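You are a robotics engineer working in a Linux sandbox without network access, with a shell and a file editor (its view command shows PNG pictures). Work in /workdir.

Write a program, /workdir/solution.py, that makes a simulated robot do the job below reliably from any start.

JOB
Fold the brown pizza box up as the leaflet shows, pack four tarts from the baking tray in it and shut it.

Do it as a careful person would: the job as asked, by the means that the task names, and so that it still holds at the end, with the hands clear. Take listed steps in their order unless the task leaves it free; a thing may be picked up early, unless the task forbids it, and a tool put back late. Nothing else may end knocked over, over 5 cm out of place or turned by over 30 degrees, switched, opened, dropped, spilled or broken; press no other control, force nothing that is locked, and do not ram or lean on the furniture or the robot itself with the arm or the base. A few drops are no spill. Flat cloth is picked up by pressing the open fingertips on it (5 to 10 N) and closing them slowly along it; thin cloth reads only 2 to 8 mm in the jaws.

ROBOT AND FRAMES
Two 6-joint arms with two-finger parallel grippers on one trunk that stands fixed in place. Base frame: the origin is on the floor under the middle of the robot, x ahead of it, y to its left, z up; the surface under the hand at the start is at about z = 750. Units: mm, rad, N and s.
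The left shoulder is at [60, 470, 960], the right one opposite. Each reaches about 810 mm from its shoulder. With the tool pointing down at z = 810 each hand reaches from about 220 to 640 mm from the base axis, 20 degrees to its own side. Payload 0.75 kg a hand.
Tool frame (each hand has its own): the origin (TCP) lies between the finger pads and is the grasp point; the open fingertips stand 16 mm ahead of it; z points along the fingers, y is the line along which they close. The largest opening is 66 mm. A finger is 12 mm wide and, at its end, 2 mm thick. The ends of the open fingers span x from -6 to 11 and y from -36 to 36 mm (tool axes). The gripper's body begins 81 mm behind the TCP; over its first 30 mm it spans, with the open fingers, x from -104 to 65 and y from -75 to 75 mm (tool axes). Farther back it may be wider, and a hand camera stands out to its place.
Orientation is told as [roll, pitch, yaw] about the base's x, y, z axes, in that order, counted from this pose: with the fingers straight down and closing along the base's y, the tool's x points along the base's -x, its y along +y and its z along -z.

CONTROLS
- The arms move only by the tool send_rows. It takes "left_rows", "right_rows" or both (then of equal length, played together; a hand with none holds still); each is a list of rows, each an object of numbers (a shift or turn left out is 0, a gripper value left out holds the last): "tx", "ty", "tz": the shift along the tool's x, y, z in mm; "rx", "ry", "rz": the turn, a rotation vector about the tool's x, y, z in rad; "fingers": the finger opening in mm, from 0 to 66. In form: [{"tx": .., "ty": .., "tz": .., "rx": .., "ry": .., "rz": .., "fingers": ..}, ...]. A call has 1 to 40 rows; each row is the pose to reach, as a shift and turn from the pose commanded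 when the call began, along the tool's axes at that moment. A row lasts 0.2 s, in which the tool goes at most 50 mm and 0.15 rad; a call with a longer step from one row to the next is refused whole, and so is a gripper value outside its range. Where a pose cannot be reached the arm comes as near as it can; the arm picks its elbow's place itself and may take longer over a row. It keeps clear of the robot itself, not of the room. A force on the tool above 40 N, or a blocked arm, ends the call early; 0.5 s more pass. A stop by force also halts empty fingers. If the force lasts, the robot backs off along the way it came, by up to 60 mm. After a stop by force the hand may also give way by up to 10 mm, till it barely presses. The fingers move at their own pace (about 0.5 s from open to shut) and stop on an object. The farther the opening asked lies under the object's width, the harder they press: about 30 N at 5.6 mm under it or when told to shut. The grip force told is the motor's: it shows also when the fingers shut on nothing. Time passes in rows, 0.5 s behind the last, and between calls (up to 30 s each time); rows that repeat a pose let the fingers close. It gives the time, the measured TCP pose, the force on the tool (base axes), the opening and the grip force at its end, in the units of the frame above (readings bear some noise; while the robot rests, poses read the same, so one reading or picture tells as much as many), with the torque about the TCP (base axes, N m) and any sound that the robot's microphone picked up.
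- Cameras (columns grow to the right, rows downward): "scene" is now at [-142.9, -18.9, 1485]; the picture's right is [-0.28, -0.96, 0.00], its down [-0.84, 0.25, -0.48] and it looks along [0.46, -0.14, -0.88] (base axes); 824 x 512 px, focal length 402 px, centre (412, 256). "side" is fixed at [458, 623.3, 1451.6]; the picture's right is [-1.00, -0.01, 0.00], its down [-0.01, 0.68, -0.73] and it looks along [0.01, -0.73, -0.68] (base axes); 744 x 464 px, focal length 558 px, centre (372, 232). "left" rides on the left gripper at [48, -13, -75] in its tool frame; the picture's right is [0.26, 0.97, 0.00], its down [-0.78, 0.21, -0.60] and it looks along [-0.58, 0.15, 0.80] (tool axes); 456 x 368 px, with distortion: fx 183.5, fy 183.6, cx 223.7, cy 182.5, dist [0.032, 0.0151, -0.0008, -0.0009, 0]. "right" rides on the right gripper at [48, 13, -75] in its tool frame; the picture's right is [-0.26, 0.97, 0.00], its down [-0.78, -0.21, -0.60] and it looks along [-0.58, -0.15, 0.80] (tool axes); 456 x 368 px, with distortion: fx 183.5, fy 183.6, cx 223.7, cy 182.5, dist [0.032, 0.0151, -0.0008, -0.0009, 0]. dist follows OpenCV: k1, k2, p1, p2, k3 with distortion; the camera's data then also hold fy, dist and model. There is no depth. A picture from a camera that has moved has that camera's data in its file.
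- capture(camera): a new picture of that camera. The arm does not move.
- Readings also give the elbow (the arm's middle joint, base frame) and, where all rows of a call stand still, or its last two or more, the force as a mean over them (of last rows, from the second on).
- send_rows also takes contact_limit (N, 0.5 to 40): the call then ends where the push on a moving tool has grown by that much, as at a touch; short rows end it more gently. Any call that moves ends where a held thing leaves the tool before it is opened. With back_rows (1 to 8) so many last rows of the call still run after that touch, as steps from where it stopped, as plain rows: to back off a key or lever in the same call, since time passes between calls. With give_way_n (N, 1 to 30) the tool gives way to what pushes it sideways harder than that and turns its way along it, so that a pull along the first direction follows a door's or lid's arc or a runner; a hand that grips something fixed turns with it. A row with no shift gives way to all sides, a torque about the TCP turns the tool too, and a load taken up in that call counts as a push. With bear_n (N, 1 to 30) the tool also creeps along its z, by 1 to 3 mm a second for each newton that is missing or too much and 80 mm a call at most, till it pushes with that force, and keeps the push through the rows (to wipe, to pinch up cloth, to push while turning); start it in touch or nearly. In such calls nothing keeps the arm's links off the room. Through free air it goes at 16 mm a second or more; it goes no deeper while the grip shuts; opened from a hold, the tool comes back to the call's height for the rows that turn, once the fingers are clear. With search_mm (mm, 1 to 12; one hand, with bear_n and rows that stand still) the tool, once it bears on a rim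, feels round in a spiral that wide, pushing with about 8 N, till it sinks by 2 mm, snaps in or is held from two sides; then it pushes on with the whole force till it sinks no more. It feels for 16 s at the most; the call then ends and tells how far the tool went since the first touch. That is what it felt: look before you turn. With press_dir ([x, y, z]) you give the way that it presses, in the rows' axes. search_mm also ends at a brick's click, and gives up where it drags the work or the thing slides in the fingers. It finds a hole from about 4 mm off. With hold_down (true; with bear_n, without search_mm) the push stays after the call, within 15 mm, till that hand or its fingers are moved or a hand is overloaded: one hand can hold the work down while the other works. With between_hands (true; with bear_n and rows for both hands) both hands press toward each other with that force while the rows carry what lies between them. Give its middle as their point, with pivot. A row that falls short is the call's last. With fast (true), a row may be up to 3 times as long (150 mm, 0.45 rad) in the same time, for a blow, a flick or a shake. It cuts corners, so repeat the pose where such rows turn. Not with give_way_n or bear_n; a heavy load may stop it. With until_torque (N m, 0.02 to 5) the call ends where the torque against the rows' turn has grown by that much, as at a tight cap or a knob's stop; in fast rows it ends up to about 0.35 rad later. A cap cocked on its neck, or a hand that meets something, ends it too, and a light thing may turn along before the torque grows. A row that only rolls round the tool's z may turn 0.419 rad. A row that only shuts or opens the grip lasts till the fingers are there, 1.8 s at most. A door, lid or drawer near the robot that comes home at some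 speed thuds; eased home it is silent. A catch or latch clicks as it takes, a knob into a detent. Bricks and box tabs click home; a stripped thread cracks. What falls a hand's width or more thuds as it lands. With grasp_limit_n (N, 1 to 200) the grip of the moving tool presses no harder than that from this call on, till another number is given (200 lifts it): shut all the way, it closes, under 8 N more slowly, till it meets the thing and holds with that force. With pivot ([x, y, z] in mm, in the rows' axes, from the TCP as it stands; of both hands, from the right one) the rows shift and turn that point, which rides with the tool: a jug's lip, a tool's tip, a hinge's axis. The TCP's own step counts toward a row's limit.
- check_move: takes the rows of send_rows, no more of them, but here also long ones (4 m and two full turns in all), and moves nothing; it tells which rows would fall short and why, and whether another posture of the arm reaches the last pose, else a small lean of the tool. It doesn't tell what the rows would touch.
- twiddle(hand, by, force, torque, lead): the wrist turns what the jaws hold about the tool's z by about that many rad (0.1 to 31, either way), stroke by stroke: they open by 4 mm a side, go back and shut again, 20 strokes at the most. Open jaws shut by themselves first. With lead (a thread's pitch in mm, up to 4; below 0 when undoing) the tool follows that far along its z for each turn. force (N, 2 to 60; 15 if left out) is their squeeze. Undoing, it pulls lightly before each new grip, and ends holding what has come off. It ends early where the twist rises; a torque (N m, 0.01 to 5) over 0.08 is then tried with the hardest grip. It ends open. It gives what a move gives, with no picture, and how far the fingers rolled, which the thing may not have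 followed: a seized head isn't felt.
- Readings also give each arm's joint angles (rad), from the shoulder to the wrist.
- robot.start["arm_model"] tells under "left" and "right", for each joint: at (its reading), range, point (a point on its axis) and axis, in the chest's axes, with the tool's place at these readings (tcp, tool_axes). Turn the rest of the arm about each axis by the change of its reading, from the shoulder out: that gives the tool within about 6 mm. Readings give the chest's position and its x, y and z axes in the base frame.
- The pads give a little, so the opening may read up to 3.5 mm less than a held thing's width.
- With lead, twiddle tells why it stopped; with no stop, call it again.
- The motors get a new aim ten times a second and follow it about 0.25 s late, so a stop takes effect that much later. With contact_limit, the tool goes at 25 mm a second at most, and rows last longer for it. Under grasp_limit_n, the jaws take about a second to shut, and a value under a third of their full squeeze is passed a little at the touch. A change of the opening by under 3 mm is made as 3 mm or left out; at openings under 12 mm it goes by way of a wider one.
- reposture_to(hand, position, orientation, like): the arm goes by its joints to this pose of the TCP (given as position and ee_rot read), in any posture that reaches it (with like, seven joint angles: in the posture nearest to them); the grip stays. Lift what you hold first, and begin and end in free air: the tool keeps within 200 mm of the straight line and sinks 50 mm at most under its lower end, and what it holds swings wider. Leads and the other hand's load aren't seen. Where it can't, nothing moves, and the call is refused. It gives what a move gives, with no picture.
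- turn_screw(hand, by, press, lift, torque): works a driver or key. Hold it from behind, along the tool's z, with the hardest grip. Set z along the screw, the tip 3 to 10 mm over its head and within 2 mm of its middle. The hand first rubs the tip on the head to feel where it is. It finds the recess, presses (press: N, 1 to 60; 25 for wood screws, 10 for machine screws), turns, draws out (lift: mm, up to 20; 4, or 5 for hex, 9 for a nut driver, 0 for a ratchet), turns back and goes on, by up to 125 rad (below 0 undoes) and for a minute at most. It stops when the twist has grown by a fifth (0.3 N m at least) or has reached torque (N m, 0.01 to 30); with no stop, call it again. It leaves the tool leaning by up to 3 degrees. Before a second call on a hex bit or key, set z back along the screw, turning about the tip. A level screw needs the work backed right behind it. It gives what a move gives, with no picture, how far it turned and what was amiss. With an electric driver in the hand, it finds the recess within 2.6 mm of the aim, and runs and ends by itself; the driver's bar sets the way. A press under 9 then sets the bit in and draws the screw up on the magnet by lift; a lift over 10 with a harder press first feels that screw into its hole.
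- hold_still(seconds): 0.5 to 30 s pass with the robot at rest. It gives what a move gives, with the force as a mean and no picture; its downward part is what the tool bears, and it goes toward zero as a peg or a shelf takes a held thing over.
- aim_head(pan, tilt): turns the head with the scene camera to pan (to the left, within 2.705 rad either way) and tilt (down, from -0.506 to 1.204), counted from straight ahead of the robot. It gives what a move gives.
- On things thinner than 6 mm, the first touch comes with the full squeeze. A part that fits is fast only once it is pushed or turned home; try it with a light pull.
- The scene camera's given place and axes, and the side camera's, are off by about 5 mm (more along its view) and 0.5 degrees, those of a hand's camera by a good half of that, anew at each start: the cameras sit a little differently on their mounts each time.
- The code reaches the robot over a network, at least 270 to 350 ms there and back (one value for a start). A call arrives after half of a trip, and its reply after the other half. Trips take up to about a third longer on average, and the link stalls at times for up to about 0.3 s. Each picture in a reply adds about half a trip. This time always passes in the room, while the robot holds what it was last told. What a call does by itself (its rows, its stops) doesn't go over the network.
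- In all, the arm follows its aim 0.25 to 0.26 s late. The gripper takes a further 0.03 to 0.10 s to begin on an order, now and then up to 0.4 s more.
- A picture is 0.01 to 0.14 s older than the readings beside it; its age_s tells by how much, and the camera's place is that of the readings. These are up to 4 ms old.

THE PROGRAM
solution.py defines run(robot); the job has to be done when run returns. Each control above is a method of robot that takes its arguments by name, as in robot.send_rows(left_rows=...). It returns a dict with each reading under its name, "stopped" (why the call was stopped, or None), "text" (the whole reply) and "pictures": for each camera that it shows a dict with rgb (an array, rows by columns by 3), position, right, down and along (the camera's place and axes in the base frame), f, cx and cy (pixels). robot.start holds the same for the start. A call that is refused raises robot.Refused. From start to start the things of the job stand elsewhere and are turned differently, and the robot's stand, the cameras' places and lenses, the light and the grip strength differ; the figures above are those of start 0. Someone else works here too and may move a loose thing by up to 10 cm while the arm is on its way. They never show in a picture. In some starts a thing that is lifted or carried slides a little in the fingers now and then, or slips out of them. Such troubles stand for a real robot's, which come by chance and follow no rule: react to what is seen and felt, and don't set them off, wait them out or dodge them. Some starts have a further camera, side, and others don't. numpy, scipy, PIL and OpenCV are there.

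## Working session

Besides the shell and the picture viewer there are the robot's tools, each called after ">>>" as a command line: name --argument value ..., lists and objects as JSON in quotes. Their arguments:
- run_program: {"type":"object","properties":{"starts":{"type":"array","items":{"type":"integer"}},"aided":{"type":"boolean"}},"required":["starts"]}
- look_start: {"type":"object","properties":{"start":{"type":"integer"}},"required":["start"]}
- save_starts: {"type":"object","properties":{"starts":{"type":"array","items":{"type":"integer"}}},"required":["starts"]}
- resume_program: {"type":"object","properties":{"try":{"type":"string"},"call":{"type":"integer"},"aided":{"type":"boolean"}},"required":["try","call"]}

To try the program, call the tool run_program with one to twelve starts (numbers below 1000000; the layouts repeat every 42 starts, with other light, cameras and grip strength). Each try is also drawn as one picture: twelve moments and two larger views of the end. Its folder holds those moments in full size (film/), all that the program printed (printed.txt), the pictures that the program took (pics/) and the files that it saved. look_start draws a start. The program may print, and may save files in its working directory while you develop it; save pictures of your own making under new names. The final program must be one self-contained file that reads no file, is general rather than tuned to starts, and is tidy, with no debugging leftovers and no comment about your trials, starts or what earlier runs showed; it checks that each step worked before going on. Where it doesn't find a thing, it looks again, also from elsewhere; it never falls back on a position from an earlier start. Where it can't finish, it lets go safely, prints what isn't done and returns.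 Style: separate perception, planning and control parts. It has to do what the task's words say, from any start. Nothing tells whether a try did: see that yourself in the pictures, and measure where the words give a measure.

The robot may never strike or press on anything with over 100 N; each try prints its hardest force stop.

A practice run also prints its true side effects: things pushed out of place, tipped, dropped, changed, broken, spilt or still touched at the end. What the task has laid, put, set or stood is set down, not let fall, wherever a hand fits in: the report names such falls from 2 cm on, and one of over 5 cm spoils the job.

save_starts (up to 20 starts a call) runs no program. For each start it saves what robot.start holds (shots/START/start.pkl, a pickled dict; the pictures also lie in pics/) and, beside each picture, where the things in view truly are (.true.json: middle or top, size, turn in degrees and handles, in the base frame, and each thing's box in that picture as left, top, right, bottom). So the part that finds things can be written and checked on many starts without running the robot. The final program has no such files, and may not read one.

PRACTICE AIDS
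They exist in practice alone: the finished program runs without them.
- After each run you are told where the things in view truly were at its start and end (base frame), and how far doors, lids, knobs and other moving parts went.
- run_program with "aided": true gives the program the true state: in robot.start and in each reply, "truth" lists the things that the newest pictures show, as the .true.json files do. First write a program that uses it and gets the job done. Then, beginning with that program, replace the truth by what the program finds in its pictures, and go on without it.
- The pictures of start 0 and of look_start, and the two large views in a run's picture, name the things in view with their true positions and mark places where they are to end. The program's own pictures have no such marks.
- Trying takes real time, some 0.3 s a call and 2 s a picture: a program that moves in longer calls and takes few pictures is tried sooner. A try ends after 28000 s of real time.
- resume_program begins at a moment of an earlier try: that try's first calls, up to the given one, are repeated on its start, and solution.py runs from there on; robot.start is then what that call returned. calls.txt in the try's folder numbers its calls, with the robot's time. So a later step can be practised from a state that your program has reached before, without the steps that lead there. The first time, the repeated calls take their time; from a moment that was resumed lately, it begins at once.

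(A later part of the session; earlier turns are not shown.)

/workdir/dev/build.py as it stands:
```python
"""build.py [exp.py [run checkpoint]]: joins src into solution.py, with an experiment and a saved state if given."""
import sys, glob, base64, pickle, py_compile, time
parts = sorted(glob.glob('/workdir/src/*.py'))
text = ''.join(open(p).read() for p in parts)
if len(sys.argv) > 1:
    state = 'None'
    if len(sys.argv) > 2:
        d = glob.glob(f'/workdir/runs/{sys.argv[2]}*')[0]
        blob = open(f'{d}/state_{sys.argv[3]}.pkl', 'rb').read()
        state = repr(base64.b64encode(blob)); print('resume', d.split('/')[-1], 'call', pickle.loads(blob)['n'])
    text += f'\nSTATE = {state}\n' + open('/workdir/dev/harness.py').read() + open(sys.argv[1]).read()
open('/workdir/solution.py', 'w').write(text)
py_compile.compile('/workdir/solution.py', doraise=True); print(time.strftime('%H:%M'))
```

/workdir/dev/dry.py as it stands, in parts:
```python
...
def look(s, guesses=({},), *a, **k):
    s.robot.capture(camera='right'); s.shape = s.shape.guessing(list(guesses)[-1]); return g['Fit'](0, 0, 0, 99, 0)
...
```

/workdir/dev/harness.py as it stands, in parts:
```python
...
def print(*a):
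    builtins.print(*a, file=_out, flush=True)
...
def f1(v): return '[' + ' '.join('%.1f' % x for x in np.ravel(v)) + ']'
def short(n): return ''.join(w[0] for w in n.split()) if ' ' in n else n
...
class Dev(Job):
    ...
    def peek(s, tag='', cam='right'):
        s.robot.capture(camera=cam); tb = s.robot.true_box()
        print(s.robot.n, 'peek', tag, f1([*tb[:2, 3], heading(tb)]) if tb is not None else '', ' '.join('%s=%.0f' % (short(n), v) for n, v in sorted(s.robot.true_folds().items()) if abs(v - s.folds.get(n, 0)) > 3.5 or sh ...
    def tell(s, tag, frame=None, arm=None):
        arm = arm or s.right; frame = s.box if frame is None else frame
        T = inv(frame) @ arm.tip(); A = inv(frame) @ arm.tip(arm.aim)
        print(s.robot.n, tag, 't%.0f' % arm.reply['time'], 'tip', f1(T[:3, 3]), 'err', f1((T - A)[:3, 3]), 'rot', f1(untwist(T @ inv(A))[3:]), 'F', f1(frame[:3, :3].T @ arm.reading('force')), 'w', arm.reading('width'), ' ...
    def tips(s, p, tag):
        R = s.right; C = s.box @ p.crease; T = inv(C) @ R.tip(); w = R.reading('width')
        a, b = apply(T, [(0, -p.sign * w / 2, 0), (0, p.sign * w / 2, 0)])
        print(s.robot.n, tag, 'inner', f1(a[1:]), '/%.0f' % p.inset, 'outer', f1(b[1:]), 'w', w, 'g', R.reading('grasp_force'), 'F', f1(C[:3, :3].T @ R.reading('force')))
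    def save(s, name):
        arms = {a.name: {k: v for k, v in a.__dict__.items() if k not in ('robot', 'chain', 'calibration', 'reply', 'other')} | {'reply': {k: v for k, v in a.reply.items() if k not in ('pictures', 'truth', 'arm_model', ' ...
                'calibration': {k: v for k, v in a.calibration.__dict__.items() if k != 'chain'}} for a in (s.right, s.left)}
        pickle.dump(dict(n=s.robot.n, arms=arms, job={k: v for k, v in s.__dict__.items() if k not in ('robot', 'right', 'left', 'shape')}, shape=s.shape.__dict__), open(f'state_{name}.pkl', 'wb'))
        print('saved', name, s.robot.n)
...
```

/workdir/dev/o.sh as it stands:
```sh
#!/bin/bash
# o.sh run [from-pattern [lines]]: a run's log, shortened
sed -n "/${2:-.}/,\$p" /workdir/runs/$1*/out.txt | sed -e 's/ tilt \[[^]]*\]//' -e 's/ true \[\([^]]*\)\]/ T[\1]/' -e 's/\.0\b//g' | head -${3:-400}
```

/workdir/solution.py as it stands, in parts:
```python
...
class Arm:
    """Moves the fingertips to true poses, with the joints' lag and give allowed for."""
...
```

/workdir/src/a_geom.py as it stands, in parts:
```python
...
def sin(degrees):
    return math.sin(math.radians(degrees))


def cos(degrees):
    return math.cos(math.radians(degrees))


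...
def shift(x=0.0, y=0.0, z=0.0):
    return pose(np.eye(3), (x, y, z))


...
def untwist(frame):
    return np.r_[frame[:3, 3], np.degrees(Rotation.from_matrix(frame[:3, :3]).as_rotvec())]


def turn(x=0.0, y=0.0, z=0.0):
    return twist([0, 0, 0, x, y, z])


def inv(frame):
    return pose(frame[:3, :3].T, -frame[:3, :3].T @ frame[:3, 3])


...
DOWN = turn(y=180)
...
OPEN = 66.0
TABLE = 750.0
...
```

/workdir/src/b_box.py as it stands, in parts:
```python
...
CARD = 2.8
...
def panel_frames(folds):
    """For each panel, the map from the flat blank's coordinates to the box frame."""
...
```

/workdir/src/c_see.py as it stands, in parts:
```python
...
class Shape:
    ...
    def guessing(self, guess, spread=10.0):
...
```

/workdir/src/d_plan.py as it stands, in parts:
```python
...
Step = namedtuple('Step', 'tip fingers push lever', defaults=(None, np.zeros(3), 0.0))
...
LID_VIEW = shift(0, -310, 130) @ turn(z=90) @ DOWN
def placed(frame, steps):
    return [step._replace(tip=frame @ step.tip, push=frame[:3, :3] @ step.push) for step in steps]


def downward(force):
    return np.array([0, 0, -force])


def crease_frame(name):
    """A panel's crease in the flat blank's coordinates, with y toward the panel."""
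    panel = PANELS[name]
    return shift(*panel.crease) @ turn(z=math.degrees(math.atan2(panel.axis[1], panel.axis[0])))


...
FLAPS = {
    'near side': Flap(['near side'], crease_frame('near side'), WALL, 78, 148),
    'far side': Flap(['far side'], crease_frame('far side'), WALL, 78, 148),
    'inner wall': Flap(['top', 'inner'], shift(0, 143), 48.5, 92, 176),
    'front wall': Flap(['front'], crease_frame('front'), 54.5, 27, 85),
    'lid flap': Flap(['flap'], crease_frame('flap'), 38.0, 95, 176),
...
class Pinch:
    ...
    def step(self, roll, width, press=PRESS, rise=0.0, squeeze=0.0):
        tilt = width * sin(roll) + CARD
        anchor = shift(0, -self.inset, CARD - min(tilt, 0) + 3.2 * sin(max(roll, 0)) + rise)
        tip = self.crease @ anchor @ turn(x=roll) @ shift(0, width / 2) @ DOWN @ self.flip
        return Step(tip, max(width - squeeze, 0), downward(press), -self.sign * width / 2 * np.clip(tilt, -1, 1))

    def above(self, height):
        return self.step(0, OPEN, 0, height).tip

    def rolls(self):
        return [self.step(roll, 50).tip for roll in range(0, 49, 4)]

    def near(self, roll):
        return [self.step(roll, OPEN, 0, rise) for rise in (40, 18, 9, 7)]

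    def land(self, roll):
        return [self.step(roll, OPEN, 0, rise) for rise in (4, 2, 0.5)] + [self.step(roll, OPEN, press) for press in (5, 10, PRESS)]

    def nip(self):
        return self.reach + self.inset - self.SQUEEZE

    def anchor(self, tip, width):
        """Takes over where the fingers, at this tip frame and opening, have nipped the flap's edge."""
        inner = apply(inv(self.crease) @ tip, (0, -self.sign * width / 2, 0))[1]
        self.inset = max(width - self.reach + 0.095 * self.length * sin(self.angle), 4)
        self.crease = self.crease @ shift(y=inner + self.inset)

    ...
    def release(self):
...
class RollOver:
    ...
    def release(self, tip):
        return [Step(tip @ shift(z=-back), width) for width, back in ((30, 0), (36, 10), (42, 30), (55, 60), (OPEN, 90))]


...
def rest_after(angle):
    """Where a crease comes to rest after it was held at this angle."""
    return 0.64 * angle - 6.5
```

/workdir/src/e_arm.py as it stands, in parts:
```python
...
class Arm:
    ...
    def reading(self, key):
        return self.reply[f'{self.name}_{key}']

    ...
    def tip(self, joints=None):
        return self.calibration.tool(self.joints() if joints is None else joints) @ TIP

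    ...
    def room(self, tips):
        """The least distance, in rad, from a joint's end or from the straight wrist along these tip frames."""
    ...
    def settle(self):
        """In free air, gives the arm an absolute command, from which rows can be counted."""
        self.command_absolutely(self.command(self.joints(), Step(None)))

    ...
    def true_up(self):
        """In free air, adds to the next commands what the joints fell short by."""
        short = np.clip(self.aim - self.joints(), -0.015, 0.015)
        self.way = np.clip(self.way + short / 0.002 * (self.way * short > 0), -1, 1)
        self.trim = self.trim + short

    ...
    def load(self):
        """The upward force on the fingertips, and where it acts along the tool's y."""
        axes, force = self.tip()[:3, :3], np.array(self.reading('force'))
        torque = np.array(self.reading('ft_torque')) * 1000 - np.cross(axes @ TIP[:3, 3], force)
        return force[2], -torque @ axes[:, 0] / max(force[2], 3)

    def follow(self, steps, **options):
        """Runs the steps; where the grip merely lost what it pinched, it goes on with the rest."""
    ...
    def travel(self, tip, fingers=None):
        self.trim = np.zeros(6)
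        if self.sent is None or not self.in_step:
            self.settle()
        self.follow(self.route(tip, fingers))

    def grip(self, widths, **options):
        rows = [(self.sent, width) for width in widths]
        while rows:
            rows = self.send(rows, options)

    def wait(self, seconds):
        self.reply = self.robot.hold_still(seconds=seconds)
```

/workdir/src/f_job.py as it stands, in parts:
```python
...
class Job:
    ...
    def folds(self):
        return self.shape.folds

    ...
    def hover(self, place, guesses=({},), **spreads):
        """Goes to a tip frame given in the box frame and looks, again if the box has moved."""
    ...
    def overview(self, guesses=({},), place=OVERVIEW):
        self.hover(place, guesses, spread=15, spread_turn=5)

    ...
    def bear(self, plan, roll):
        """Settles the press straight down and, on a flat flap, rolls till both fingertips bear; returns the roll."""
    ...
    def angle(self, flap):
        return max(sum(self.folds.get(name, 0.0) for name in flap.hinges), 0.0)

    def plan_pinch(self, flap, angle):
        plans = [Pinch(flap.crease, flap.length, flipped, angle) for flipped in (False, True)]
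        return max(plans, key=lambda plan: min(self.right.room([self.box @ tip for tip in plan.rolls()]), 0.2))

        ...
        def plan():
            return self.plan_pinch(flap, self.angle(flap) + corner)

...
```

View /workdir/runs/039_start0/film.png

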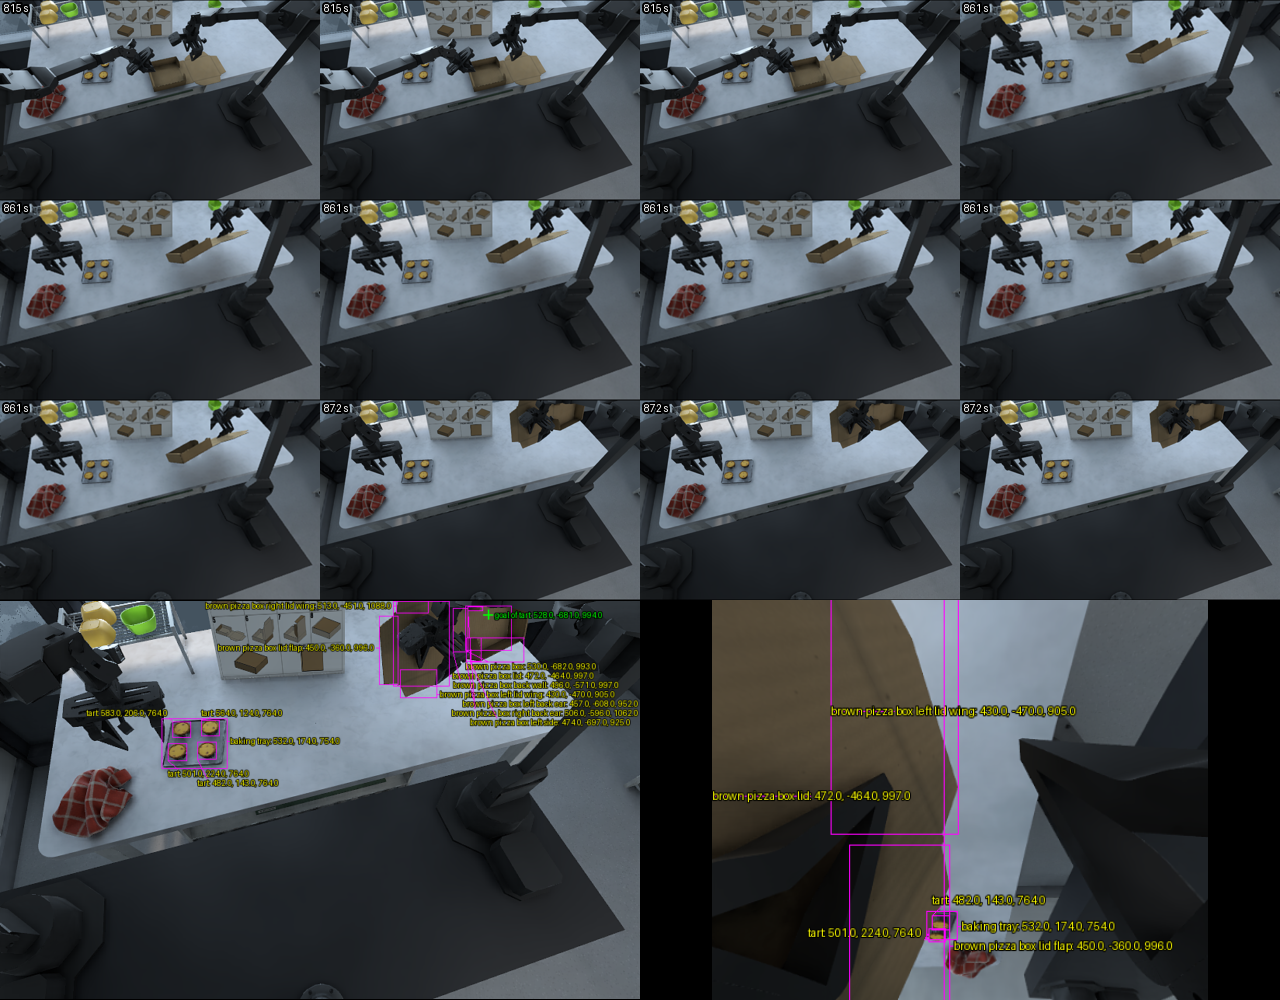

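```bash
cd /workdir && ls runs/039_start0/pics | grep png | tail -12; cat dev/mont.py; cat runs/039_start0/calls.txt | tail -22 | cut -c1-200
```

```text
475_right.png
477_right.png
483_right.png
485_right.png
487_right.png
489_right.png
493_right.png
495_right.png
import sys
from PIL import Image, ImageDraw
# mont.py out cols scale file[:x0,y0,x1,y1][:r] ...
out,cols,sc=sys.argv[1],int(sys.argv[2]),float(sys.argv[3])
ims=[]
for a in sys.argv[4:]:
    p=a.split(':'); im=Image.open(p[0]).convert('RGB')
    for q in p[1:]:
        if q=='r': im=im.rotate(180)
        elif q=='g': im=im.point(lambda v:int(255*(v/255)**0.6))
        else: im=im.crop(tuple(map(int,q.split(','))))
    im=im.resize((int(im.width*sc),int(im.height*sc)),Image.LANCZOS)
    ImageDraw.Draw(im).text((3,3),p[0].split('/')[-1][:-4],fill=(255,255,0))
    ims.append(im)
w=max(i.width for i in ims); h=max(i.height for i in ims)
M=Image.new('RGB',(w*cols,h*((len(ims)+cols-1)//cols)))
for i,im in enumerate(ims): M.paste(im,(w*(i%cols),h*(i//cols)))
M.save(out)
412 828.7 s send_rows
413 830.6 s send_rows
414 831.0 s capture
415 837.4 s send_rows
416 837.7 s capture
417 839.7 s send_rows
418 841.8 s send_rows
419 842.9 s send_rows
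420 849.0 s send_rows
421 850.3 s send_rows
422 850.6 s capture
423 852.8 s send_rows
424 853.1 s capture
425 854.7 s send_rows
426 855.1 s capture
427 857.6 s send_rows
428 858.0 s capture
429 860.9 s send_rows
430 867.0 s send_rows
431 867.4 s capture
432 871.2 s send_rows
433 871.6 s capture
```

```bash
cd /workdir && P=runs/039_start0/pics; python3 dev/mont.py v/m.png 3 1.0 $P/477_right.png:g $P/483_right.png:g $P/485_right.png:g $P/487_right.png:g $P/489_right.png:g $P/493_right.png:g
```

```text
(no output)
```

View /workdir/v/m.png

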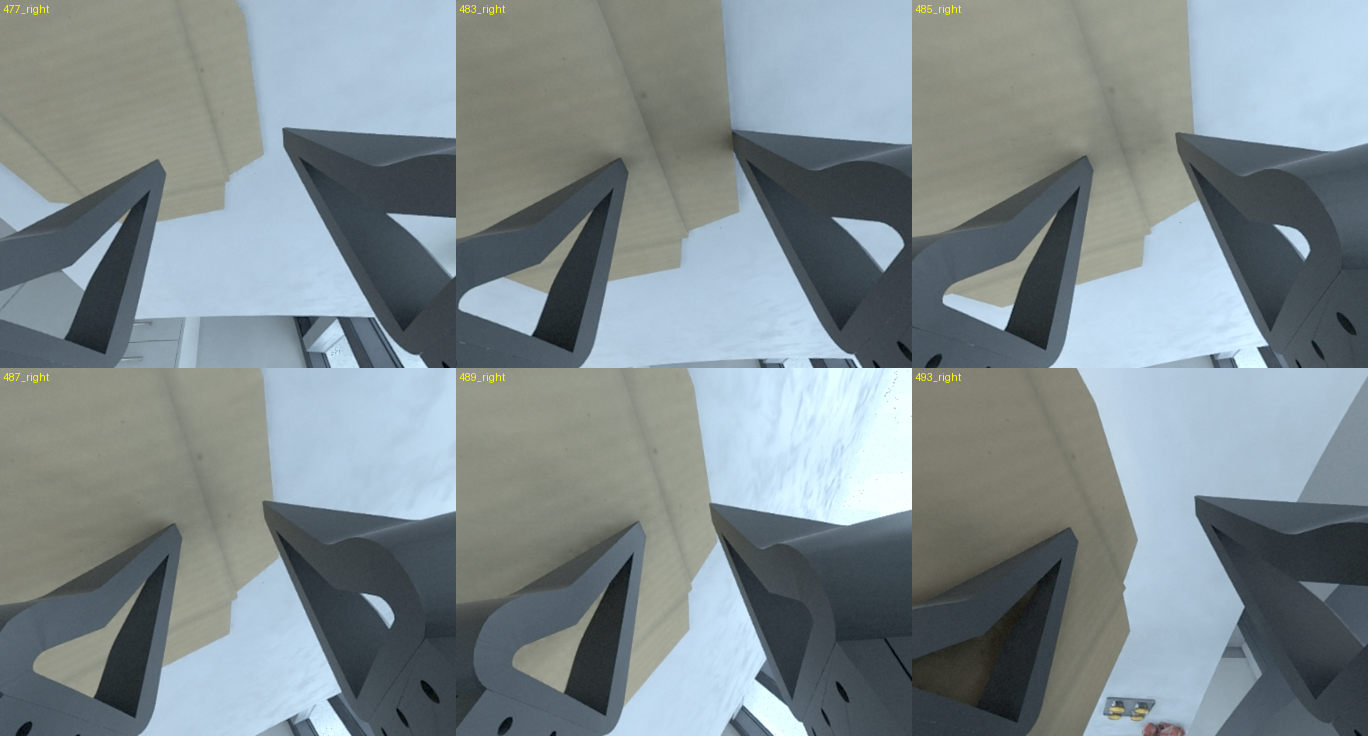

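```bash
cd /workdir && cat > dev/x2.py <<'EOF'
def stroke_a(j, name, nip, press, rolls, squeeze=10, **opt):
    flap = FLAPS[name]; arm = j.right
    mk = lambda: j.plan_pinch(flap, j.angle(flap))
    j.hover(mk().above(70)); plan = mk(); roll = -3.0 if plan.angle < 10 else -0.5
    arm.follow(placed(j.box, plan.near(roll))); arm.true_up()
    arm.follow(placed(j.box, plan.land(roll)), grasp_limit_n=13)
    roll = j.bear(plan, roll); j.tips(plan, 'bear %.1f' % roll); print('load', f1(arm.load()))
    arm.grip([OPEN - 4, plan.nip() - 4]); j.tips(plan, 'nip')
    plan.anchor(inv(j.box) @ arm.tip(), arm.reading('width'))
    depth = plan.length * sin(plan.angle)
    def stuck(now):
        rise = min(depth + plan.inset * sin(now), plan.length)
        return math.sqrt(plan.length ** 2 - rise ** 2) + plan.inset * cos(now) - 0.095 * depth
    arm.follow(placed(j.box, [plan.step(r, stuck(r), press, squeeze=squeeze) for r in rolls]), grasp_limit_n=nip, **opt)
    j.peek(short(name)); j.tips(plan, 'roll %.0f/%.0f' % (rolls[-1], stuck(rolls[-1]))); j.peek(short(name))
    plan.last = (rolls[-1], arm.reading('width'))
    arm.follow(placed(j.box, plan.release()))
    j.overview([{flap.hinges[0]: a} for a in (0, 10, 25, 40)], LID_VIEW); j.peek(short(name))
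def exp(j):
    global BEAR
    BEAR = 13.0
    stroke_a(j, 'far wing', 13, 13, (5, 13, 21, 29, 37))
    stroke_a(j, 'lid flap', 9, 13, (5, 13, 21, 29, 37))
    stroke_a(j, 'near wing', 13, 13, (5, 13, 21, 29, 37), squeeze=5)
    j.save('a')
EOF
python3 dev/build.py dev/x2.py 038 lidstation && python3 dev/dry.py 0
```

```text
resume 038_start0 call 414
21:10
sim time 60.100000000000115
```

>>> resume_program --try "038_start0" --call 414 --aided true

```text
start 0: the program ran to its end; ended at 911 s after 39 calls; force stops 0; side effects: none; picture: runs/040_start0/film.png
truly, at the start (base frame, mm): brown pizza box middle [438.0, -149.0, 751.0], turned 156.0 degrees; tart middle [501.0, 224.0, 764.0], turned 87.0 degrees; brown pizza box inside top [438.0, -150.0, 753.0], turned 156.0 degrees; tart middle [564.0, 124.0, 764.0], turned 37.0 degrees; tart middle [583.0, 206.0, 764.0], turned 137.0 degrees; tart middle [482.0, 143.0, 764.0], turned -13.0 degrees; baking tray middle [532.0, 174.0, 754.0], turned -13.0 degrees; brown pizza box right front ear middle [385.0, 3.0, 751.0], turned to -0.0 degrees (shut 90.0, open 0.0); brown pizza box right side middle [337.0, -104.0, 751.0], turned to 0.0 degrees (shut 90.0, open 0.0); red towel middle [416.0, 440.0, 771.0], its own corners [[446.0, 491.0, 751.0], [460.0, 377.0, 751.0], [414.0, 402.0, 787.0], [389.0, 546.0, 751.0]], 27% lying open; brown pizza box right back ear middle [291.0, -209.0, 751.0], turned to 0.0 degrees (shut 90.0, open 0.0); brown pizza box inner wall middle [508.0, 7.0, 751.0], turned to 0.0 degrees (shut 90.0, open 0.0); brown pizza box wall top middle [497.0, -18.0, 751.0], turned to -0.0 degrees (shut 90.0, open 0.0); brown pizza box front wall middle [486.0, -43.0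, 751.0], turned to -0.0 degrees (shut 90.0, open 0.0); brown pizza box back wall middle [391.0, -255.0, 751.0], turned to -0.0 degrees (shut 90.0, open 0.0); brown pizza box right lid wing middle [253.0, -317.0, 751.0], turned to 0.0 degrees (shut 90.0, open 0.0)
truly, at the end (base frame, mm): brown pizza box middle [403.0, -342.0, 752.0], turned -170.0 degrees; tart middle [501.0, 224.0, 764.0], turned 87.0 degrees; brown pizza box inside top [403.0, -343.0, 753.0], turned -170.0 degrees; tart middle [564.0, 124.0, 764.0], turned 37.0 degrees; tart middle [583.0, 206.0, 764.0], turned 137.0 degrees; tart middle [482.0, 143.0, 764.0], turned -13.0 degrees; brown pizza box lid flap middle [461.0, -669.0, 752.0], turned to 1.6 degrees (shut 90.0, open 0.0); brown pizza box lid middle [443.0, -565.0, 751.0], turned to 0.0 degrees (shut 90.0, open 0.0); brown pizza box right lid wing middle [344.0, -585.0, 752.0], turned to 0.1 degrees (shut 90.0, open 0.0); brown pizza box left lid wing middle [542.0, -550.0, 752.0], turned to 0.1 degrees (shut 90.0, open 0.0); brown pizza box back wall middle [423.0, -456.0, 752.0], turned to -0.0 degrees (shut 90.0, open 0.0); brown pizza box right back ear middle [360.0, -443.0, 776.0], turned to 82.3 degrees (shut 90.0, open 0.0); brown pizza box left back ear middle [478.0, -421.0, 776.0], turned to 83.9 degrees (shut 90.0, open 0.0); baking tray middle [532.0, 174.0, 754.0], turned -13.0 degrees; brown pizza box right side middle [317.0, -357.0, 776.0], turned to 88.8 degrees (shut 90.0, open 0.0); brown pizza box left side middle [488.0, -326.0, 776.0], turned to 88.8 degrees (shut 90.0, open 0.0)
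truly, parts that move: brown pizza box right front ear turns from 90 (shut) to 0 (open) degrees: -0 at the start, -0 to 89.6 on the way, 89.6 at the end; brown pizza box right side turns from 90 (shut) to 0 (open) degrees: 0 at the start, 0 to 88.8 on the way, 88.8 at the end; brown pizza box right back ear turns from 90 (shut) to 0 (open) degrees: 0 at the start, 0 to 82.3 on the way, 82.3 at the end; brown pizza box inner wall turns from 90 (shut) to 0 (open) degrees: 0 at the start, 0 to 97.1 on the way, 97.1 at the end; brown pizza box wall top turns from 90 (shut) to 0 (open) degrees: -0 at the start, -0 to 82 on the way, 82 at the end; brown pizza box front wall turns from 90 (shut) to 0 (open) degrees: -0 at the start, -0 to -0 on the way, -0 at the end; brown pizza box back wall turns from 90 (shut) to 0 (open) degrees: -0 at the start, -0.1 to -0 on the way, -0 at the end; brown pizza box right lid wing turns from 90 (shut) to 0 (open) degrees: 0 at the start, 0 to 0.4 on the way, 0.1 at the end
```

```bash
cd /workdir && dev/o.sh 040
```

```text
416 look 66/2 box [412.3 -348.3 749.9 11.5] T[403 -343 12] 
419 bear -2.4 inner [-20.3 0.5] /21 outer [45.6 -2] w 66 g 0.2 F [0.1 1.3 12.5]
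load [12.5 -44.5]
420 nip inner [-11.9 0.7] /21 outer [38.5 -0.9] w 50.4 g 5.1 F [-0.7 -0.5 6.3]
422 peek fw [401 -343 11] fw=0
422 roll 37/47 inner [-10.4 2.6] /11 outer [20.2 24.8] w 37.8 g 0 F [1.2 3.7 3.5]
423 peek fw [401 -343 11] fw=0
426 look 315/4 box [409.4 -353.8 749.8 10.5] T[401 -343 11] top=69(?) inner=101(?)
427 peek fw [401 -343 11] fw=0
429 look 52/2 box [406.7 -351.5 750.6 10.5] T[401 -343 11] 
432 bear -2.4 inner [-23.2 0.2] /22 outer [42.8 -2.8] w 66 g 0.1 F [-2.4 1.9 12.5]
load [12.5 38.9]
433 nip inner [-15.2 0.3] /22 outer [37.8 -1.9] w 53.1 g 7.9 F [-0.8 2.2 8.6]
435 peek lf [404 -342 10] 
435 roll 37/49 inner [-14.3 1.9] /15 outer [16.8 24.5] w 38.4 g 0.1 F [-0.9 0.4 7.3]
436 peek lf [404 -342 10] 
439 look 320/5 box [411.3 -351.7 749.7 9.8] T[403 -341 10] top=66(?) flap=-5(2)
440 peek lf [403 -341 10] 
442 look 244/6 box [409.8 -349.9 749.4 9.8] T[403 -341 10] top=70(?) inner=111(?)
445 bear -2.4 inner [-19.4 0.6] /21 outer [46.3 -2] w 65.7 g 0.2 F [-0.5 1.7 11.8]
load [11.8 -2.8]
446 nip inner [-16.7 0.4] /21 outer [40.3 -1.9] w 57 g 10.9 F [1.3 2.5 12.5]
448 peek nw [402 -342 10] nfe=90 nw=0
448 roll 37/52 inner [-15.5 2.7] /18 outer [22.4 30.6] w 47.1 g 0 F [1.2 5 11.8]
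449 peek nw [402 -342 10] nfe=90 nw=0
452 look 318/6 box [410.5 -351.9 750.4 9.8] T[403 -342 10] 
453 peek nw [403 -342 10] nw=0
saved a 453
saved end 453
real 63 s
```

```bash
cd /workdir && dev/o.sh 038 | cut -c1-170 | head -90; echo; dev/o.sh 037 | cut -c1-170 | head -40
```

```text
   TEXT 408 left joints allow a turn about the tool's z of: [3.84, -2.094]
   TEXT 409 right joints allow a turn about the tool's z of: [3.665, -2.269]
410 look 148/3 box [393.3 -210.2 750.5 -0.9] T[385 -204 -1] nfe=84(90)
414 look 183/18 box [409.2 -352 750.1 11.9] T[403 -343 12] top=87(82)
saved lidstation 414
416 look 191/6 box [410.7 -351.9 749.9 11.7] T[403 -343 12] top=72(?) inner=100(?) ffe=84(90)
420 bear -2.4 inner [-21.2 0.5] /21 outer [44.8 -2.2] w 66 g 0.2 F [-1.2 1.9 15.6]
load [15.6 42.7]
421 nip inner [-19.4 0.9] /21 outer [40.8 -1.7] w 60.3 g 10.7 F [-0.8 -1.3 15.5]
422 peek fw [404 -343 12] ffe=90 fw=0
423 roll 2/60 inner [-21 0.7] /21 outer [38.6 3.2] w 59.7 g 10.7 F [-0.3 1.8 17.9]
424 peek fw [404 -343 12] ffe=90 fw=8
425 roll 8/60 inner [-20.2 0.7] /21 outer [30.6 7.7] w 51.3 g 0.1 F [-1.2 -2 17.8]
426 peek fw [405 -343 12] ffe=90 fw=0
427 roll 20/58 inner [-19.5 1.1] /21 outer [25.5 16.8] w 47.7 g 0 F [-0.2 0.8 15.4]
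428 peek fw [405 -343 12] ffe=90 fw=0
429 roll 32/55 inner [-19.9 1.7] /21 outer [16.8 23.9] w 42.9 g 0.1 F [1.1 6.5 10.7]
430 peek fw [405 -343 12] ffe=90 fw=0
   TEXT 431 right hand out of reach, approached as far as the arm can: row 1 (row 1: joint 6 at its end (1 is at the shoulder); short by 6 mm and 0.122 rad)
431 roll 46/51 inner [-20.1 1.6] /21 outer [16.6 23.7] w 42.9 g 0.1 F [1 5.2 8.5]
432 peek fw [405 -343 12] ffe=90 fw=0
   TEXT 433 right hand out of reach, approached as far as the arm can: row 1 (row 1: joint 6 at its end (1 is at the shoulder); short by 11 mm and 0.035 rad)
435 look 223/13 box [414.6 -353.6 749.2 11.8] T[405 -344 12] top=74(?) inner=105(?)
437 look 207/15 box [414.1 -353.5 749.3 11.8] T[405 -344 12] inner=108(?)
439 look 208/14 box [414.7 -353 749.4 11.7] T[405 -344 12] 
441 look 43/12 box [424.4 -351.6 750.4 13.4] T[426 -343 14] 
443 look 46/9 box [433.7 -350.5 750.5 14.3] T[433 -342 15] 
445 look 46/9 box [437.8 -345.9 750.3 16] T[437 -337 16] 
   TEXT 446 stops so far: 1, the hardest at 40 N
   STOP stopped in row 3 (right hand): the force on the tool passed its limit at 40 N (the reading [4.8, -1.7, 2.3]
FAILURE the right arm was stopped in row 3 (right hand): the force on the tool passed its limit at 40 N (the readings are from after the stop); the commanded pose is now 
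saved end 447
real 49 s

410 look 161/5 box [393 -212.2 751.3 -0.9] T[385 -204 -1] inner=102(?) ffe=84(90)
414 bear -2.4 inner [-22.6 1] /22 outer [43.3 -1.7] w 66 g 0 F [0.7 -0.9 14.1]
415 peek fw [385 -204 -1] ffe=90 fw=0
416 nip inner [-21.8 0.8] /22 outer [40 -2] w 61.8 g 6.7 F [0.9 -2.5 16.3]
417 peek fw [385 -203 -1] ffe=90 fw=0
418 roll 8/61 inner [-20.3 0.9] /23 outer [28.5 7.5] w 49.2 g 0.7 F [1.7 -4.6 17.3]
419 peek fw [388 -203 -1] ffe=90 fw=0
420 roll 21/59 inner [-18.3 1.5] /23 outer [21.2 15.8] w 42 g 0 F [1.5 2 11.2]
421 peek fw [388 -203 -1] ffe=90 fw=0
422 roll 33/56 inner [-20.5 0.5] /23 outer [13.4 18] w 38.1 g 0.2 F [0.3 2.9 3.8]
423 peek fw [387 -202 -1] ffe=90 fw=0
424 roll 46/51 inner [-21.5 0.6] /23 outer [11.3 17.5] w 36.9 g 0.1 F [0.2 1.7 3.4]
425 peek fw [387 -201 -1] ffe=90 fw=0
426 held inner [-22.6 0.3] /23 outer [12.1 18.2] w 39 g 0.1 F [0.7 2.9 5]
427 peek fw [386 -201 -1] ffe=90 fw=0
430 look 245/12 box [394.6 -210.3 749.6 -0.7] T[387 -201 -1] top=80(?) inner=106(?)
432 look 244/9 box [395.1 -210.7 749.7 -0.8] T[387 -201 -1] 
434 look 238/15 box [395.3 -210.6 749.5 -0.8] T[387 -201 -1] 
436 look 47/3 box [400.6 -208.4 750 -0.4] T[399 -201 0] 
438 look 48/2 box [406.9 -207.7 750.1 0.1] T[405 -200 0] 
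440 look 47/2 box [408 -206.9 750 0.5] T[406 -200 1] 
   STOP stopped in row 3 (right hand): the force on the tool passed its limit at 41 N (the reading [1.7, -0.1, 2.4]
FAILURE the right arm was stopped in row 3 (right hand): the force on the tool passed its limit at 41 N (the readings are from after the stop); the commanded pose is now 
saved end 442
real 46 s
```

```bash
cd /workdir && ls v pics start0/pics | head -80; ls runs
```

```text
pics:

start0/pics:
000_left.json
000_left.png
000_right.json
000_right.png
000_scene.json
000_scene.png
000_side.json
000_side.png

v:
m.png
002_start0
003_start2
004_start2
005_start2
006_start2
007_start2
008_start2
009_start2
010_start2
011_start0
011_start7
012_start0
012_start2
013_start0
013_start2
013_start5
014_start5
015_start0
015_start2
015_start5
016_start0
016_start2
016_start5
017_start2
018_start2
019_start0
019_start5
020_start0
020_start5
021_start0
022_start0
023_start0
024_start0
025_start0
026_start0
027_start0
028_start0
029_start0
030_start0
031_start0
032_start0
033_start0
034_start0
035_start0
036_start0
037_start0
038_start0
039_start0
040_start0
```

```bash
cd /workdir && ls runs/035_start0 | head -20; sed -n '/^def exp/,$p' runs/035_start0/solution.py 2>/dev/null | head -40; dev/o.sh 035 | cut -c1-190 | tail -22
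cat > /tmp/k.py <<'EOF'
import pickle, numpy as np, glob, base64
src=''.join(open(p).read() for p in sorted(glob.glob('/workdir/src/*.py')))
exec(src)
st=pickle.load(open('/workdir/shots/0/start.pkl','rb'))
class R: start=st
r=Arm(R,'right'); l=Arm(R,'left')
print(np.round(r.chain.limits.T,2)); print(np.round(r.chain.points),np.round(r.chain.axes,2))
EOF
python3 /tmp/k.py
```

```text
calls.txt
film
film.png
log.pkl
out.txt
pics
printed.txt
solution.py
state_end.pkl
state_front.pkl
state_ridge.pkl
def exp(j):
    names = 'front top inner ffe nfe ns fs'; arm = j.left
    print([k for k in j.robot.start])
    j.shape = j.shape.guessing({'front': 90, 'top': 60, 'inner': 120, 'near side': 88, 'far side': 88}, 2.0)
    right_box = j.box
    grip = j.right.tip()
    j.right.follow([Step(grip, 0.0, downward(f)) for f in (4, 8, 8, 8)], grasp_limit_n=7); j.tell('eased'); j.peek(names)
    arm.command_absolutely(arm.sent)
    j.look(arm=arm)
    def spot(rise): return j.box @ shift(-55, 75, 49 + rise) @ turn(x=-40) @ DOWN
    arm.travel(spot(35), 0.0)
    arm.follow([Step(spot(r)) for r in (20, 12, 10, 10)]); arm.true_up(); j.tell('near', arm=arm)
    arm.follow([Step(spot(r)) for r in (5, 2)])
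    j.right.follow([Step(grip, 0.0, downward(f)) for f in (11, 14, 14)]); j.tell('right')
    for f in (5, 10, 14, 18, 22, 26):
        arm.follow([Step(spot(0), None, downward(f))] * 3); j.tell('press', arm=arm); j.peek(names)
        if arm.clicked: break
    j.peek(names, 'left'); j.save('ridge')
    arm.follow([Step(spot(0), None, downward(f)) for f in (10, 0)] + [Step(spot(r)) for r in (10, 30, 60, 90)]); j.peek(names)
    now = j.right.tip()
    j.right.follow([Step(now, 0.0)] * 2 + [Step(now, 30.0)] * 2); j.peek(names)
    j.right.follow([Step(shift(z=r) @ now, 40.0) for r in (20, 50, 80)])
    j.box = right_box
    j.overview([{'front': 90, 'top': 85, 'inner': 95}]); j.peek(names); j.save('front')
386 near t791 tip [-56.8 76.9 57.2] err [-1.8 1.9 -1.8] rot [0.4 0.1 -0.2] F [-0.3 1.4 2.3] w 0 g 23.9
388 right t794 tip [60.5 82.2 23.6] err [-1.6 0.7 -4.2] rot [0 0.4 -0.5] F [-1.6 -1.1 9.8] w 8.7 g 5.8
389 press t795 tip [-55.2 74 49.5] err [-0.2 -1 0.5] rot [-0.1 -0.2 -0] F [-3.7 5 8.1] w 0 g 23.3
390 peek front top inner ffe nfe ns fs [386 -204 0] fs=88 front=90 inner=118 ns=88 top=62
391 press t798 tip [-55.2 74.1 49.3] err [-0.2 -0.9 0.3] rot [-0.1 -0.2 -0.1] F [1 -0.5 9.6] w 0 g 23
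392 peek front top inner ffe nfe ns fs [386 -204 0] fs=88 front=90 inner=116 ns=88 top=64
393 press t800 tip [-55.2 74.2 49] err [-0.2 -0.8 0] rot [-0.3 -0.2 -0.3] F [1.5 -2.5 15.8] w 0 g 23.3
394 peek front top inner ffe nfe ns fs [386 -204 0] fs=88 front=90 inner=112 ns=88 top=68
395 press t802 tip [-55.3 74.7 48.2] err [-0.3 -0.3 -0.8] rot [0 -0.2 -0.2] F [3.2 -5.3 20.2] w 0 g 23.6
396 peek front top inner ffe nfe ns fs [386 -204 0] fs=89 front=90 inner=104 ns=89 top=76
   HEARD 397 heard: click, click
397 press t804 tip [-55.2 75 47.1] err [-0.2 0 -1.9] rot [-0 -0.2 -0.1] F [3.2 -5.1 27.4] w 0 g 23.5
398 peek front top inner ffe nfe ns fs [386 -204 0] fs=89 front=90 inner=98 ns=89 top=82
399 peek front top inner ffe nfe ns fs [385 -204 0] fs=89 front=90 inner=98 nfe=90 ns=89 top=83
saved ridge 399
401 peek front top inner ffe nfe ns fs [385 -204 -1] fs=89 front=90 inner=97 nfe=90 ns=89 top=84
403 peek front top inner ffe nfe ns fs [385 -204 -1] fs=89 front=89 inner=97 nfe=90 ns=89 top=82
406 look 190/15 box [393.1 -212.1 750.1 -0.9] T[385 -204 -1] top=86(82) inner=95(97) nfe=84(90) ffe=84(90)
407 peek front top inner ffe nfe ns fs [385 -204 -1] fs=89 front=89 inner=97 nfe=90 ns=89 top=82
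saved front 407
saved end 407
real 32 s
[[-3.05 -1.82  0.03 -3.05 -1.83 -3.05]
 [ 3.05  1.22  3.11  3.05  2.2   3.05]]
[[  60. -470.  912.]
 [  60. -470.  960.]
 [ 134. -337. 1225.]
 [ 230. -165. 1260.]
 [ 278.  -79. 1278.]
 [ 277.  -80. 1173.]] [[ 0.    0.    1.  ]
 [-0.87  0.49  0.  ]
 [-0.87  0.49  0.  ]
 [ 0.48  0.86  0.17]
 [-0.87  0.49  0.  ]
 [-0.01 -0.01 -1.  ]]
```

```bash
cd /workdir && cat >> src/d_plan.py <<'EOF'


def tipped(angle):
    """The box tipped backward about its back crease, in the frame that it had on the table."""
    hinge = shift(0, -91.5, CARD / 2)
    return hinge @ turn(x=angle) @ inv(hinge)


FRONT_GRIP = shift(45, 88.5, 28) @ DOWN
SIDE_GRIP = shift(-86.5, 33, 30) @ turn(x=-45) @ turn(z=-90) @ DOWN


class Tuck:
    """Tip frames, in the box frame, for folding a wing or the flap of the standing lid."""
    PLACES = {'far wing': (-276, 65), 'near wing': (-276, -65), 'flap': (0, 0)}

    def __init__(self, name, flipped):
        along, self.lean = self.PLACES[name]
        self.name, self.flip = name, turn(z=180 * flipped)
        self.crease = shift(0, along) @ crease_frame(name)

    def frame(self, folds):
        return panel_frames(folds)['lid'] @ self.crease

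    def face(self, folds, radius=22.0):
        """Holds the panel by its faces."""
        return (self.frame(folds) @ shift(z=CARD / 2) @ turn(x=folds.get(self.name, 0.0) - 90) @ shift(z=radius)
                @ turn(y=self.lean) @ DOWN @ self.flip)

    def astride(self, folds, on_lid=26.0, on_panel=26.0):
        """Holds the fold between the outer faces of the lid and the panel: the tip frame and the opening."""
        angle = folds[self.name]
        lid = np.array([-on_lid, 0])
        panel = np.array([on_panel * cos(angle), CARD / 2 + on_panel * sin(angle)]) + CARD / 2 * np.array([sin(angle), -cos(angle)])
        span = panel - lid
        tip = (self.frame(folds) @ shift(0, *(lid + panel) / 2) @ turn(x=math.degrees(math.atan2(span[1], span[0])))
               @ shift(z=-4.5 * abs(sin(self.lean))) @ turn(y=-self.lean) @ self.flip)
        return tip, np.linalg.norm(span)
EOF
cat > /tmp/k.py <<'EOF'
import pickle, numpy as np, glob, base64
src=''.join(open(p).read() for p in sorted(glob.glob('/workdir/src/*.py')))
exec(src)
st=pickle.load(open('/workdir/shots/0/start.pkl','rb'))
class R: start=st
r=Arm(R,'right'); l=Arm(R,'left')
for x,y in ((395,-208),(420,-208),(395,-250),(440,-250)):
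    B=shift(x,y,750); print('box',x,y)
    print(' tip', [round(r.room([B@tipped(a)@FRONT_GRIP@turn(z=f) for a in range(0,96,5)]),2) for f in (0,180)], 'left', round(l.room([B@SIDE_GRIP@shift(z=-d) for d in (60,30,0)]),2))
    print(' stand', [round(r.room([B@Tuck('flap',f).face({'back':40+10*s,'lid':72*s},-20) for s in np.linspace(0,1,12)]),2) for f in (0,1)])
    F={'back':46,'lid':40}
    for n in Tuck.PLACES:
        print(' ',n,'face',[round(r.room([B@Tuck(n,f).face({**F,n:a,**({'lid':40-40*a/130,'back':46-10*a/130} if n=='flap' else {})}) for a in range(0,131,10)]),2) for f in (0,1)],
          'astride',[round(r.room([B@Tuck(n,f).astride({**F,n:a})[0] for a in range(70,176,10)]),2) for f in (0,1)])
EOF
python3 /tmp/k.py
```

```text
box 395 -208
 tip [np.float64(0.43), np.float64(-1.11)] left 0.21
 stand [-inf, np.float64(0.55)]
  far wing face [np.float64(-1.65), np.float64(0.28)] astride [np.float64(0.45), np.float64(0.2)]
  near wing face [np.float64(0.57), np.float64(0.23)] astride [np.float64(0.46), np.float64(-0.7)]
  flap face [np.float64(0.21), np.float64(0.49)] astride [np.float64(0.85), -inf]
box 420 -208
 tip [np.float64(0.38), np.float64(-1.04)] left 0.16
 stand [-inf, np.float64(0.52)]
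  far wing face [np.float64(-1.69), np.float64(0.14)] astride [np.float64(0.38), np.float64(0.2)]
  near wing face [np.float64(0.55), np.float64(0.26)] astride [np.float64(0.45), np.float64(-0.63)]
  flap face [np.float64(0.19), np.float64(0.47)] astride [np.float64(0.84), -inf]
box 395 -250
 tip [np.float64(0.37), np.float64(-1.09)] left 0.01
 stand [np.float64(-0.9), np.float64(0.63)]
  far wing face [-inf, np.float64(0.31)] astride [np.float64(0.46), np.float64(0.11)]
  near wing face [np.float64(0.51), np.float64(0.32)] astride [np.float64(0.48), np.float64(-0.42)]
  flap face [np.float64(0.09), np.float64(0.56)] astride [np.float64(0.77), -inf]
box 440 -250
 tip [np.float64(0.37), np.float64(-0.97)] left -6.05
 stand [np.float64(-0.81), np.float64(0.59)]
  far wing face [np.float64(-1.8), -inf] astride [np.float64(0.32), np.float64(0.12)]
  near wing face [np.float64(0.41), np.float64(0.37)] astride [np.float64(0.46), np.float64(-0.33)]
  flap face [np.float64(0.07), np.float64(0.54)] astride [np.float64(0.75), -inf]
```

```bash
cd /workdir && cat > dev/x2.py <<'EOF'
HIGH_VIEW = shift(10, -10, 280) @ turn(z=-90) @ DOWN
N = 'back lid flap fw nw'
def over(j, place, fingers=OPEN, height=280):
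    arm = j.right; goal = j.box @ place; now = arm.tip(arm.aim); top = TABLE + height
    if not arm.in_step: arm.settle()
    for f in (shift(z=max(top - now[2, 3], 0)) @ now, shift(z=max(top - goal[2, 3], 0)) @ goal, goal):
        if np.abs(untwist(inv(arm.tip(arm.aim)) @ f)).max() > 3: arm.travel(f, fingers)
def high(j, guesses=({},), spread=6):
    over(j, HIGH_VIEW); j.look(guesses, spread=spread, spread_turn=spread / 3); j.peek(N)
def best(j, name, frames):
    return max((Tuck(name, f) for f in (0, 1)), key=lambda t: min(j.right.room([j.box @ x for x in frames(t)]), 0.6))
def tip_back(j):
    arm = j.right
    j.hover(shift(z=60) @ FRONT_GRIP)
    arm.follow([Step(j.box @ shift(z=r) @ FRONT_GRIP, 40.0) for r in (40, 15, 0, 0)] + [Step(j.box @ FRONT_GRIP, 0.0)] * 2, grasp_limit_n=18)
    j.tell('gripped')
    def arc(angles): return [Step(j.box @ tipped(a) @ FRONT_GRIP, None, downward(min(5, a / 5))) for a in angles]
    arm.follow(arc(np.linspace(0, 90, 19))); j.tell('tipped'); j.peek(N + ' front top inner'); j.peek(N, 'scene')
    arm.wait(4)
    arm.follow(arc(np.linspace(90, 0, 19)) + arc([0]) + [Step(j.box @ FRONT_GRIP, 40.0)] * 2 + [Step(j.box @ shift(z=r) @ FRONT_GRIP, OPEN) for r in (25, 60)])
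    j.shape = j.shape.guessing({'lid': -4}, 3)
    high(j, [{'back': a} for a in (25, 35, 45)], 12)
def hold(j):
    arm = j.left; right_box, shape = j.box, j.shape
    arm.travel(j.box @ shift(0, 40, 70) @ SIDE_GRIP @ shift(z=-40), OPEN); j.look(arm=arm, spread=12)
    arm.travel(j.box @ SIDE_GRIP @ shift(z=-60), OPEN); j.look(arm=arm, spread=0)
    arm.follow([Step(j.box @ SIDE_GRIP @ shift(z=-d), 36.0) for d in (45, 30, 30)]); arm.true_up()
    arm.follow([Step(j.box @ SIDE_GRIP @ shift(z=-d), 36.0) for d in (15, 5, 0, 0)] + [Step(j.box @ SIDE_GRIP, 0.0)] * 2, grasp_limit_n=200)
    j.tell('held', arm=arm); j.peek(N + ' ns', 'left')
    j.box, j.shape = right_box, shape
    high(j)
def stand(j):
    arm = j.right; start = dict(j.folds)
    def path(a, b, n): return [{k: a[k] + s * (b[k] - a[k]) for k in ('back', 'lid')} for s in np.linspace(0, 1, n)]
    bent, rest = {'back': 52, 'lid': 74}, {'back': 46, 'lid': 40}
    t = best(j, 'flap', lambda t: [t.face(f, -18) for f in path(start, bent, 12)])
    over(j, t.face(start, 85)); j.look(spread=0); start = dict(j.folds)
    arm.follow([Step(j.box @ t.face(start, r), OPEN) for r in (60, 30, 0, -18, -18)] + [Step(j.box @ t.face(start, -18), 0.0)] * 2, grasp_limit_n=15)
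    j.tell('gripped'); j.peek(N)
    arm.follow([Step(j.box @ t.face(f, -18)) for f in path(start, bent, 16)]); j.tell('bent'); j.peek(N); arm.wait(4)
    arm.follow([Step(j.box @ t.face(f, -18)) for f in path(bent, rest, 8)] + [Step(j.box @ t.face(rest, -18), OPEN)] * 2
               + [Step(j.box @ t.face(rest, r)) for r in (10, 40, 70)])
    j.shape = j.shape.guessing(rest, 8); high(j)
def twist_panel(j, name, goal):
    arm = j.right; start = dict(j.folds); a0 = start.get(name, 0.0)
    lay = {'back': 38, 'lid': 5} if name == 'flap' else {}
    def state(s, angle): return {**start, name: angle, **{k: start[k] + s * (v - start[k]) for k, v in lay.items()}}
    t = best(j, name, lambda t: [t.face(state(s, a0 + s * (goal - a0))) for s in np.linspace(0, 1, 12)])
    def back(f, d): return t.face(f) @ shift(z=-d)
    over(j, back(start, 70)); j.look(spread=0); start = dict(j.folds)
    arm.follow([Step(j.box @ back(start, d), OPEN) for d in (50, 30, 30)]); arm.true_up()
    arm.follow([Step(j.box @ back(start, d), OPEN) for d in (15, 0, 0)] + [Step(j.box @ t.face(start), 0.0)] * 2, grasp_limit_n=22)
    j.tell('gripped'); j.peek(N)
    for s0, s1 in ((0, .35), (.35, .7), (.7, 1)):
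        arm.follow([Step(j.box @ t.face(state(s, a0 + s * (goal - a0)))) for s in np.linspace(s0, s1, 8)[1:]]); j.tell('twisted %.0f' % (a0 + s1 * (goal - a0))); j.peek(N)
    arm.wait(4); rest = rest_after(goal); end = state(0.1, rest)
    arm.follow([Step(j.box @ t.face(state(1 - 0.9 * s, goal + s * (rest - goal)))) for s in np.linspace(0, 1, 10)[1:]] + [Step(j.box @ t.face(end), 30.0)] * 2
               + [Step(j.box @ back(end, d), 30.0 if d < 30 else OPEN) for d in (12, 25, 50, 70)])
    high(j, [{name: a} for a in (20, 40, 60, 75)])
def squeeze(j, name, goal=176):
    arm = j.right; start = dict(j.folds)
    def path(t, n=14): return [t.astride({**start, name: a}, 26, 32 - 6 * min(1, (a - start[name]) / 40)) for a in np.linspace(start[name], goal, n)]
    t = best(j, name, lambda t: [p[0] for p in path(t)])
    over(j, path(t)[0][0] @ shift(z=-75)); j.look(spread=0); start = dict(j.folds); P = path(t)
    arm.follow([Step(j.box @ P[0][0] @ shift(z=-d), OPEN) for d in (50, 35, 35)]); arm.true_up()
    arm.follow([Step(j.box @ P[0][0] @ shift(z=-d), OPEN) for d in (20, 8, 0, 0)], grasp_limit_n=10); j.tell('astride'); j.peek(N)
    for part in (P[:4], P[4:8], P[8:]):
        arm.follow([Step(j.box @ tip, max(w - 4, 0)) for tip, w in part]); j.tell('squeezed'); j.peek(N)
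    arm.wait(5); j.peek(N)
    Q = [t.astride({**start, name: a}) for a in np.linspace(goal, 100, 8)[1:]]
    arm.follow([Step(j.box @ tip, w + 4) for tip, w in Q] + [Step(j.box @ Q[-1][0] @ shift(z=-d), OPEN) for d in (0, 15, 40, 70)])
    high(j, [{name: a} for a in (60, 80, 100)])
def exp(j):
    tip_back(j); j.save('tipped')
    hold(j); j.save('hold')
    stand(j); j.save('stand')
    twist_panel(j, 'far wing', 125); j.save('fw1')
    squeeze(j, 'far wing'); j.save('fw2')
EOF
python3 dev/build.py dev/x2.py 035 front && python3 dev/dry.py 0
```

```text
resume 035_start0 call 407
21:22
FAILURE a pose is out of the right arm's reach
FAILURE a pose is out of the right arm's reach
sim time 64.60000000000018
```

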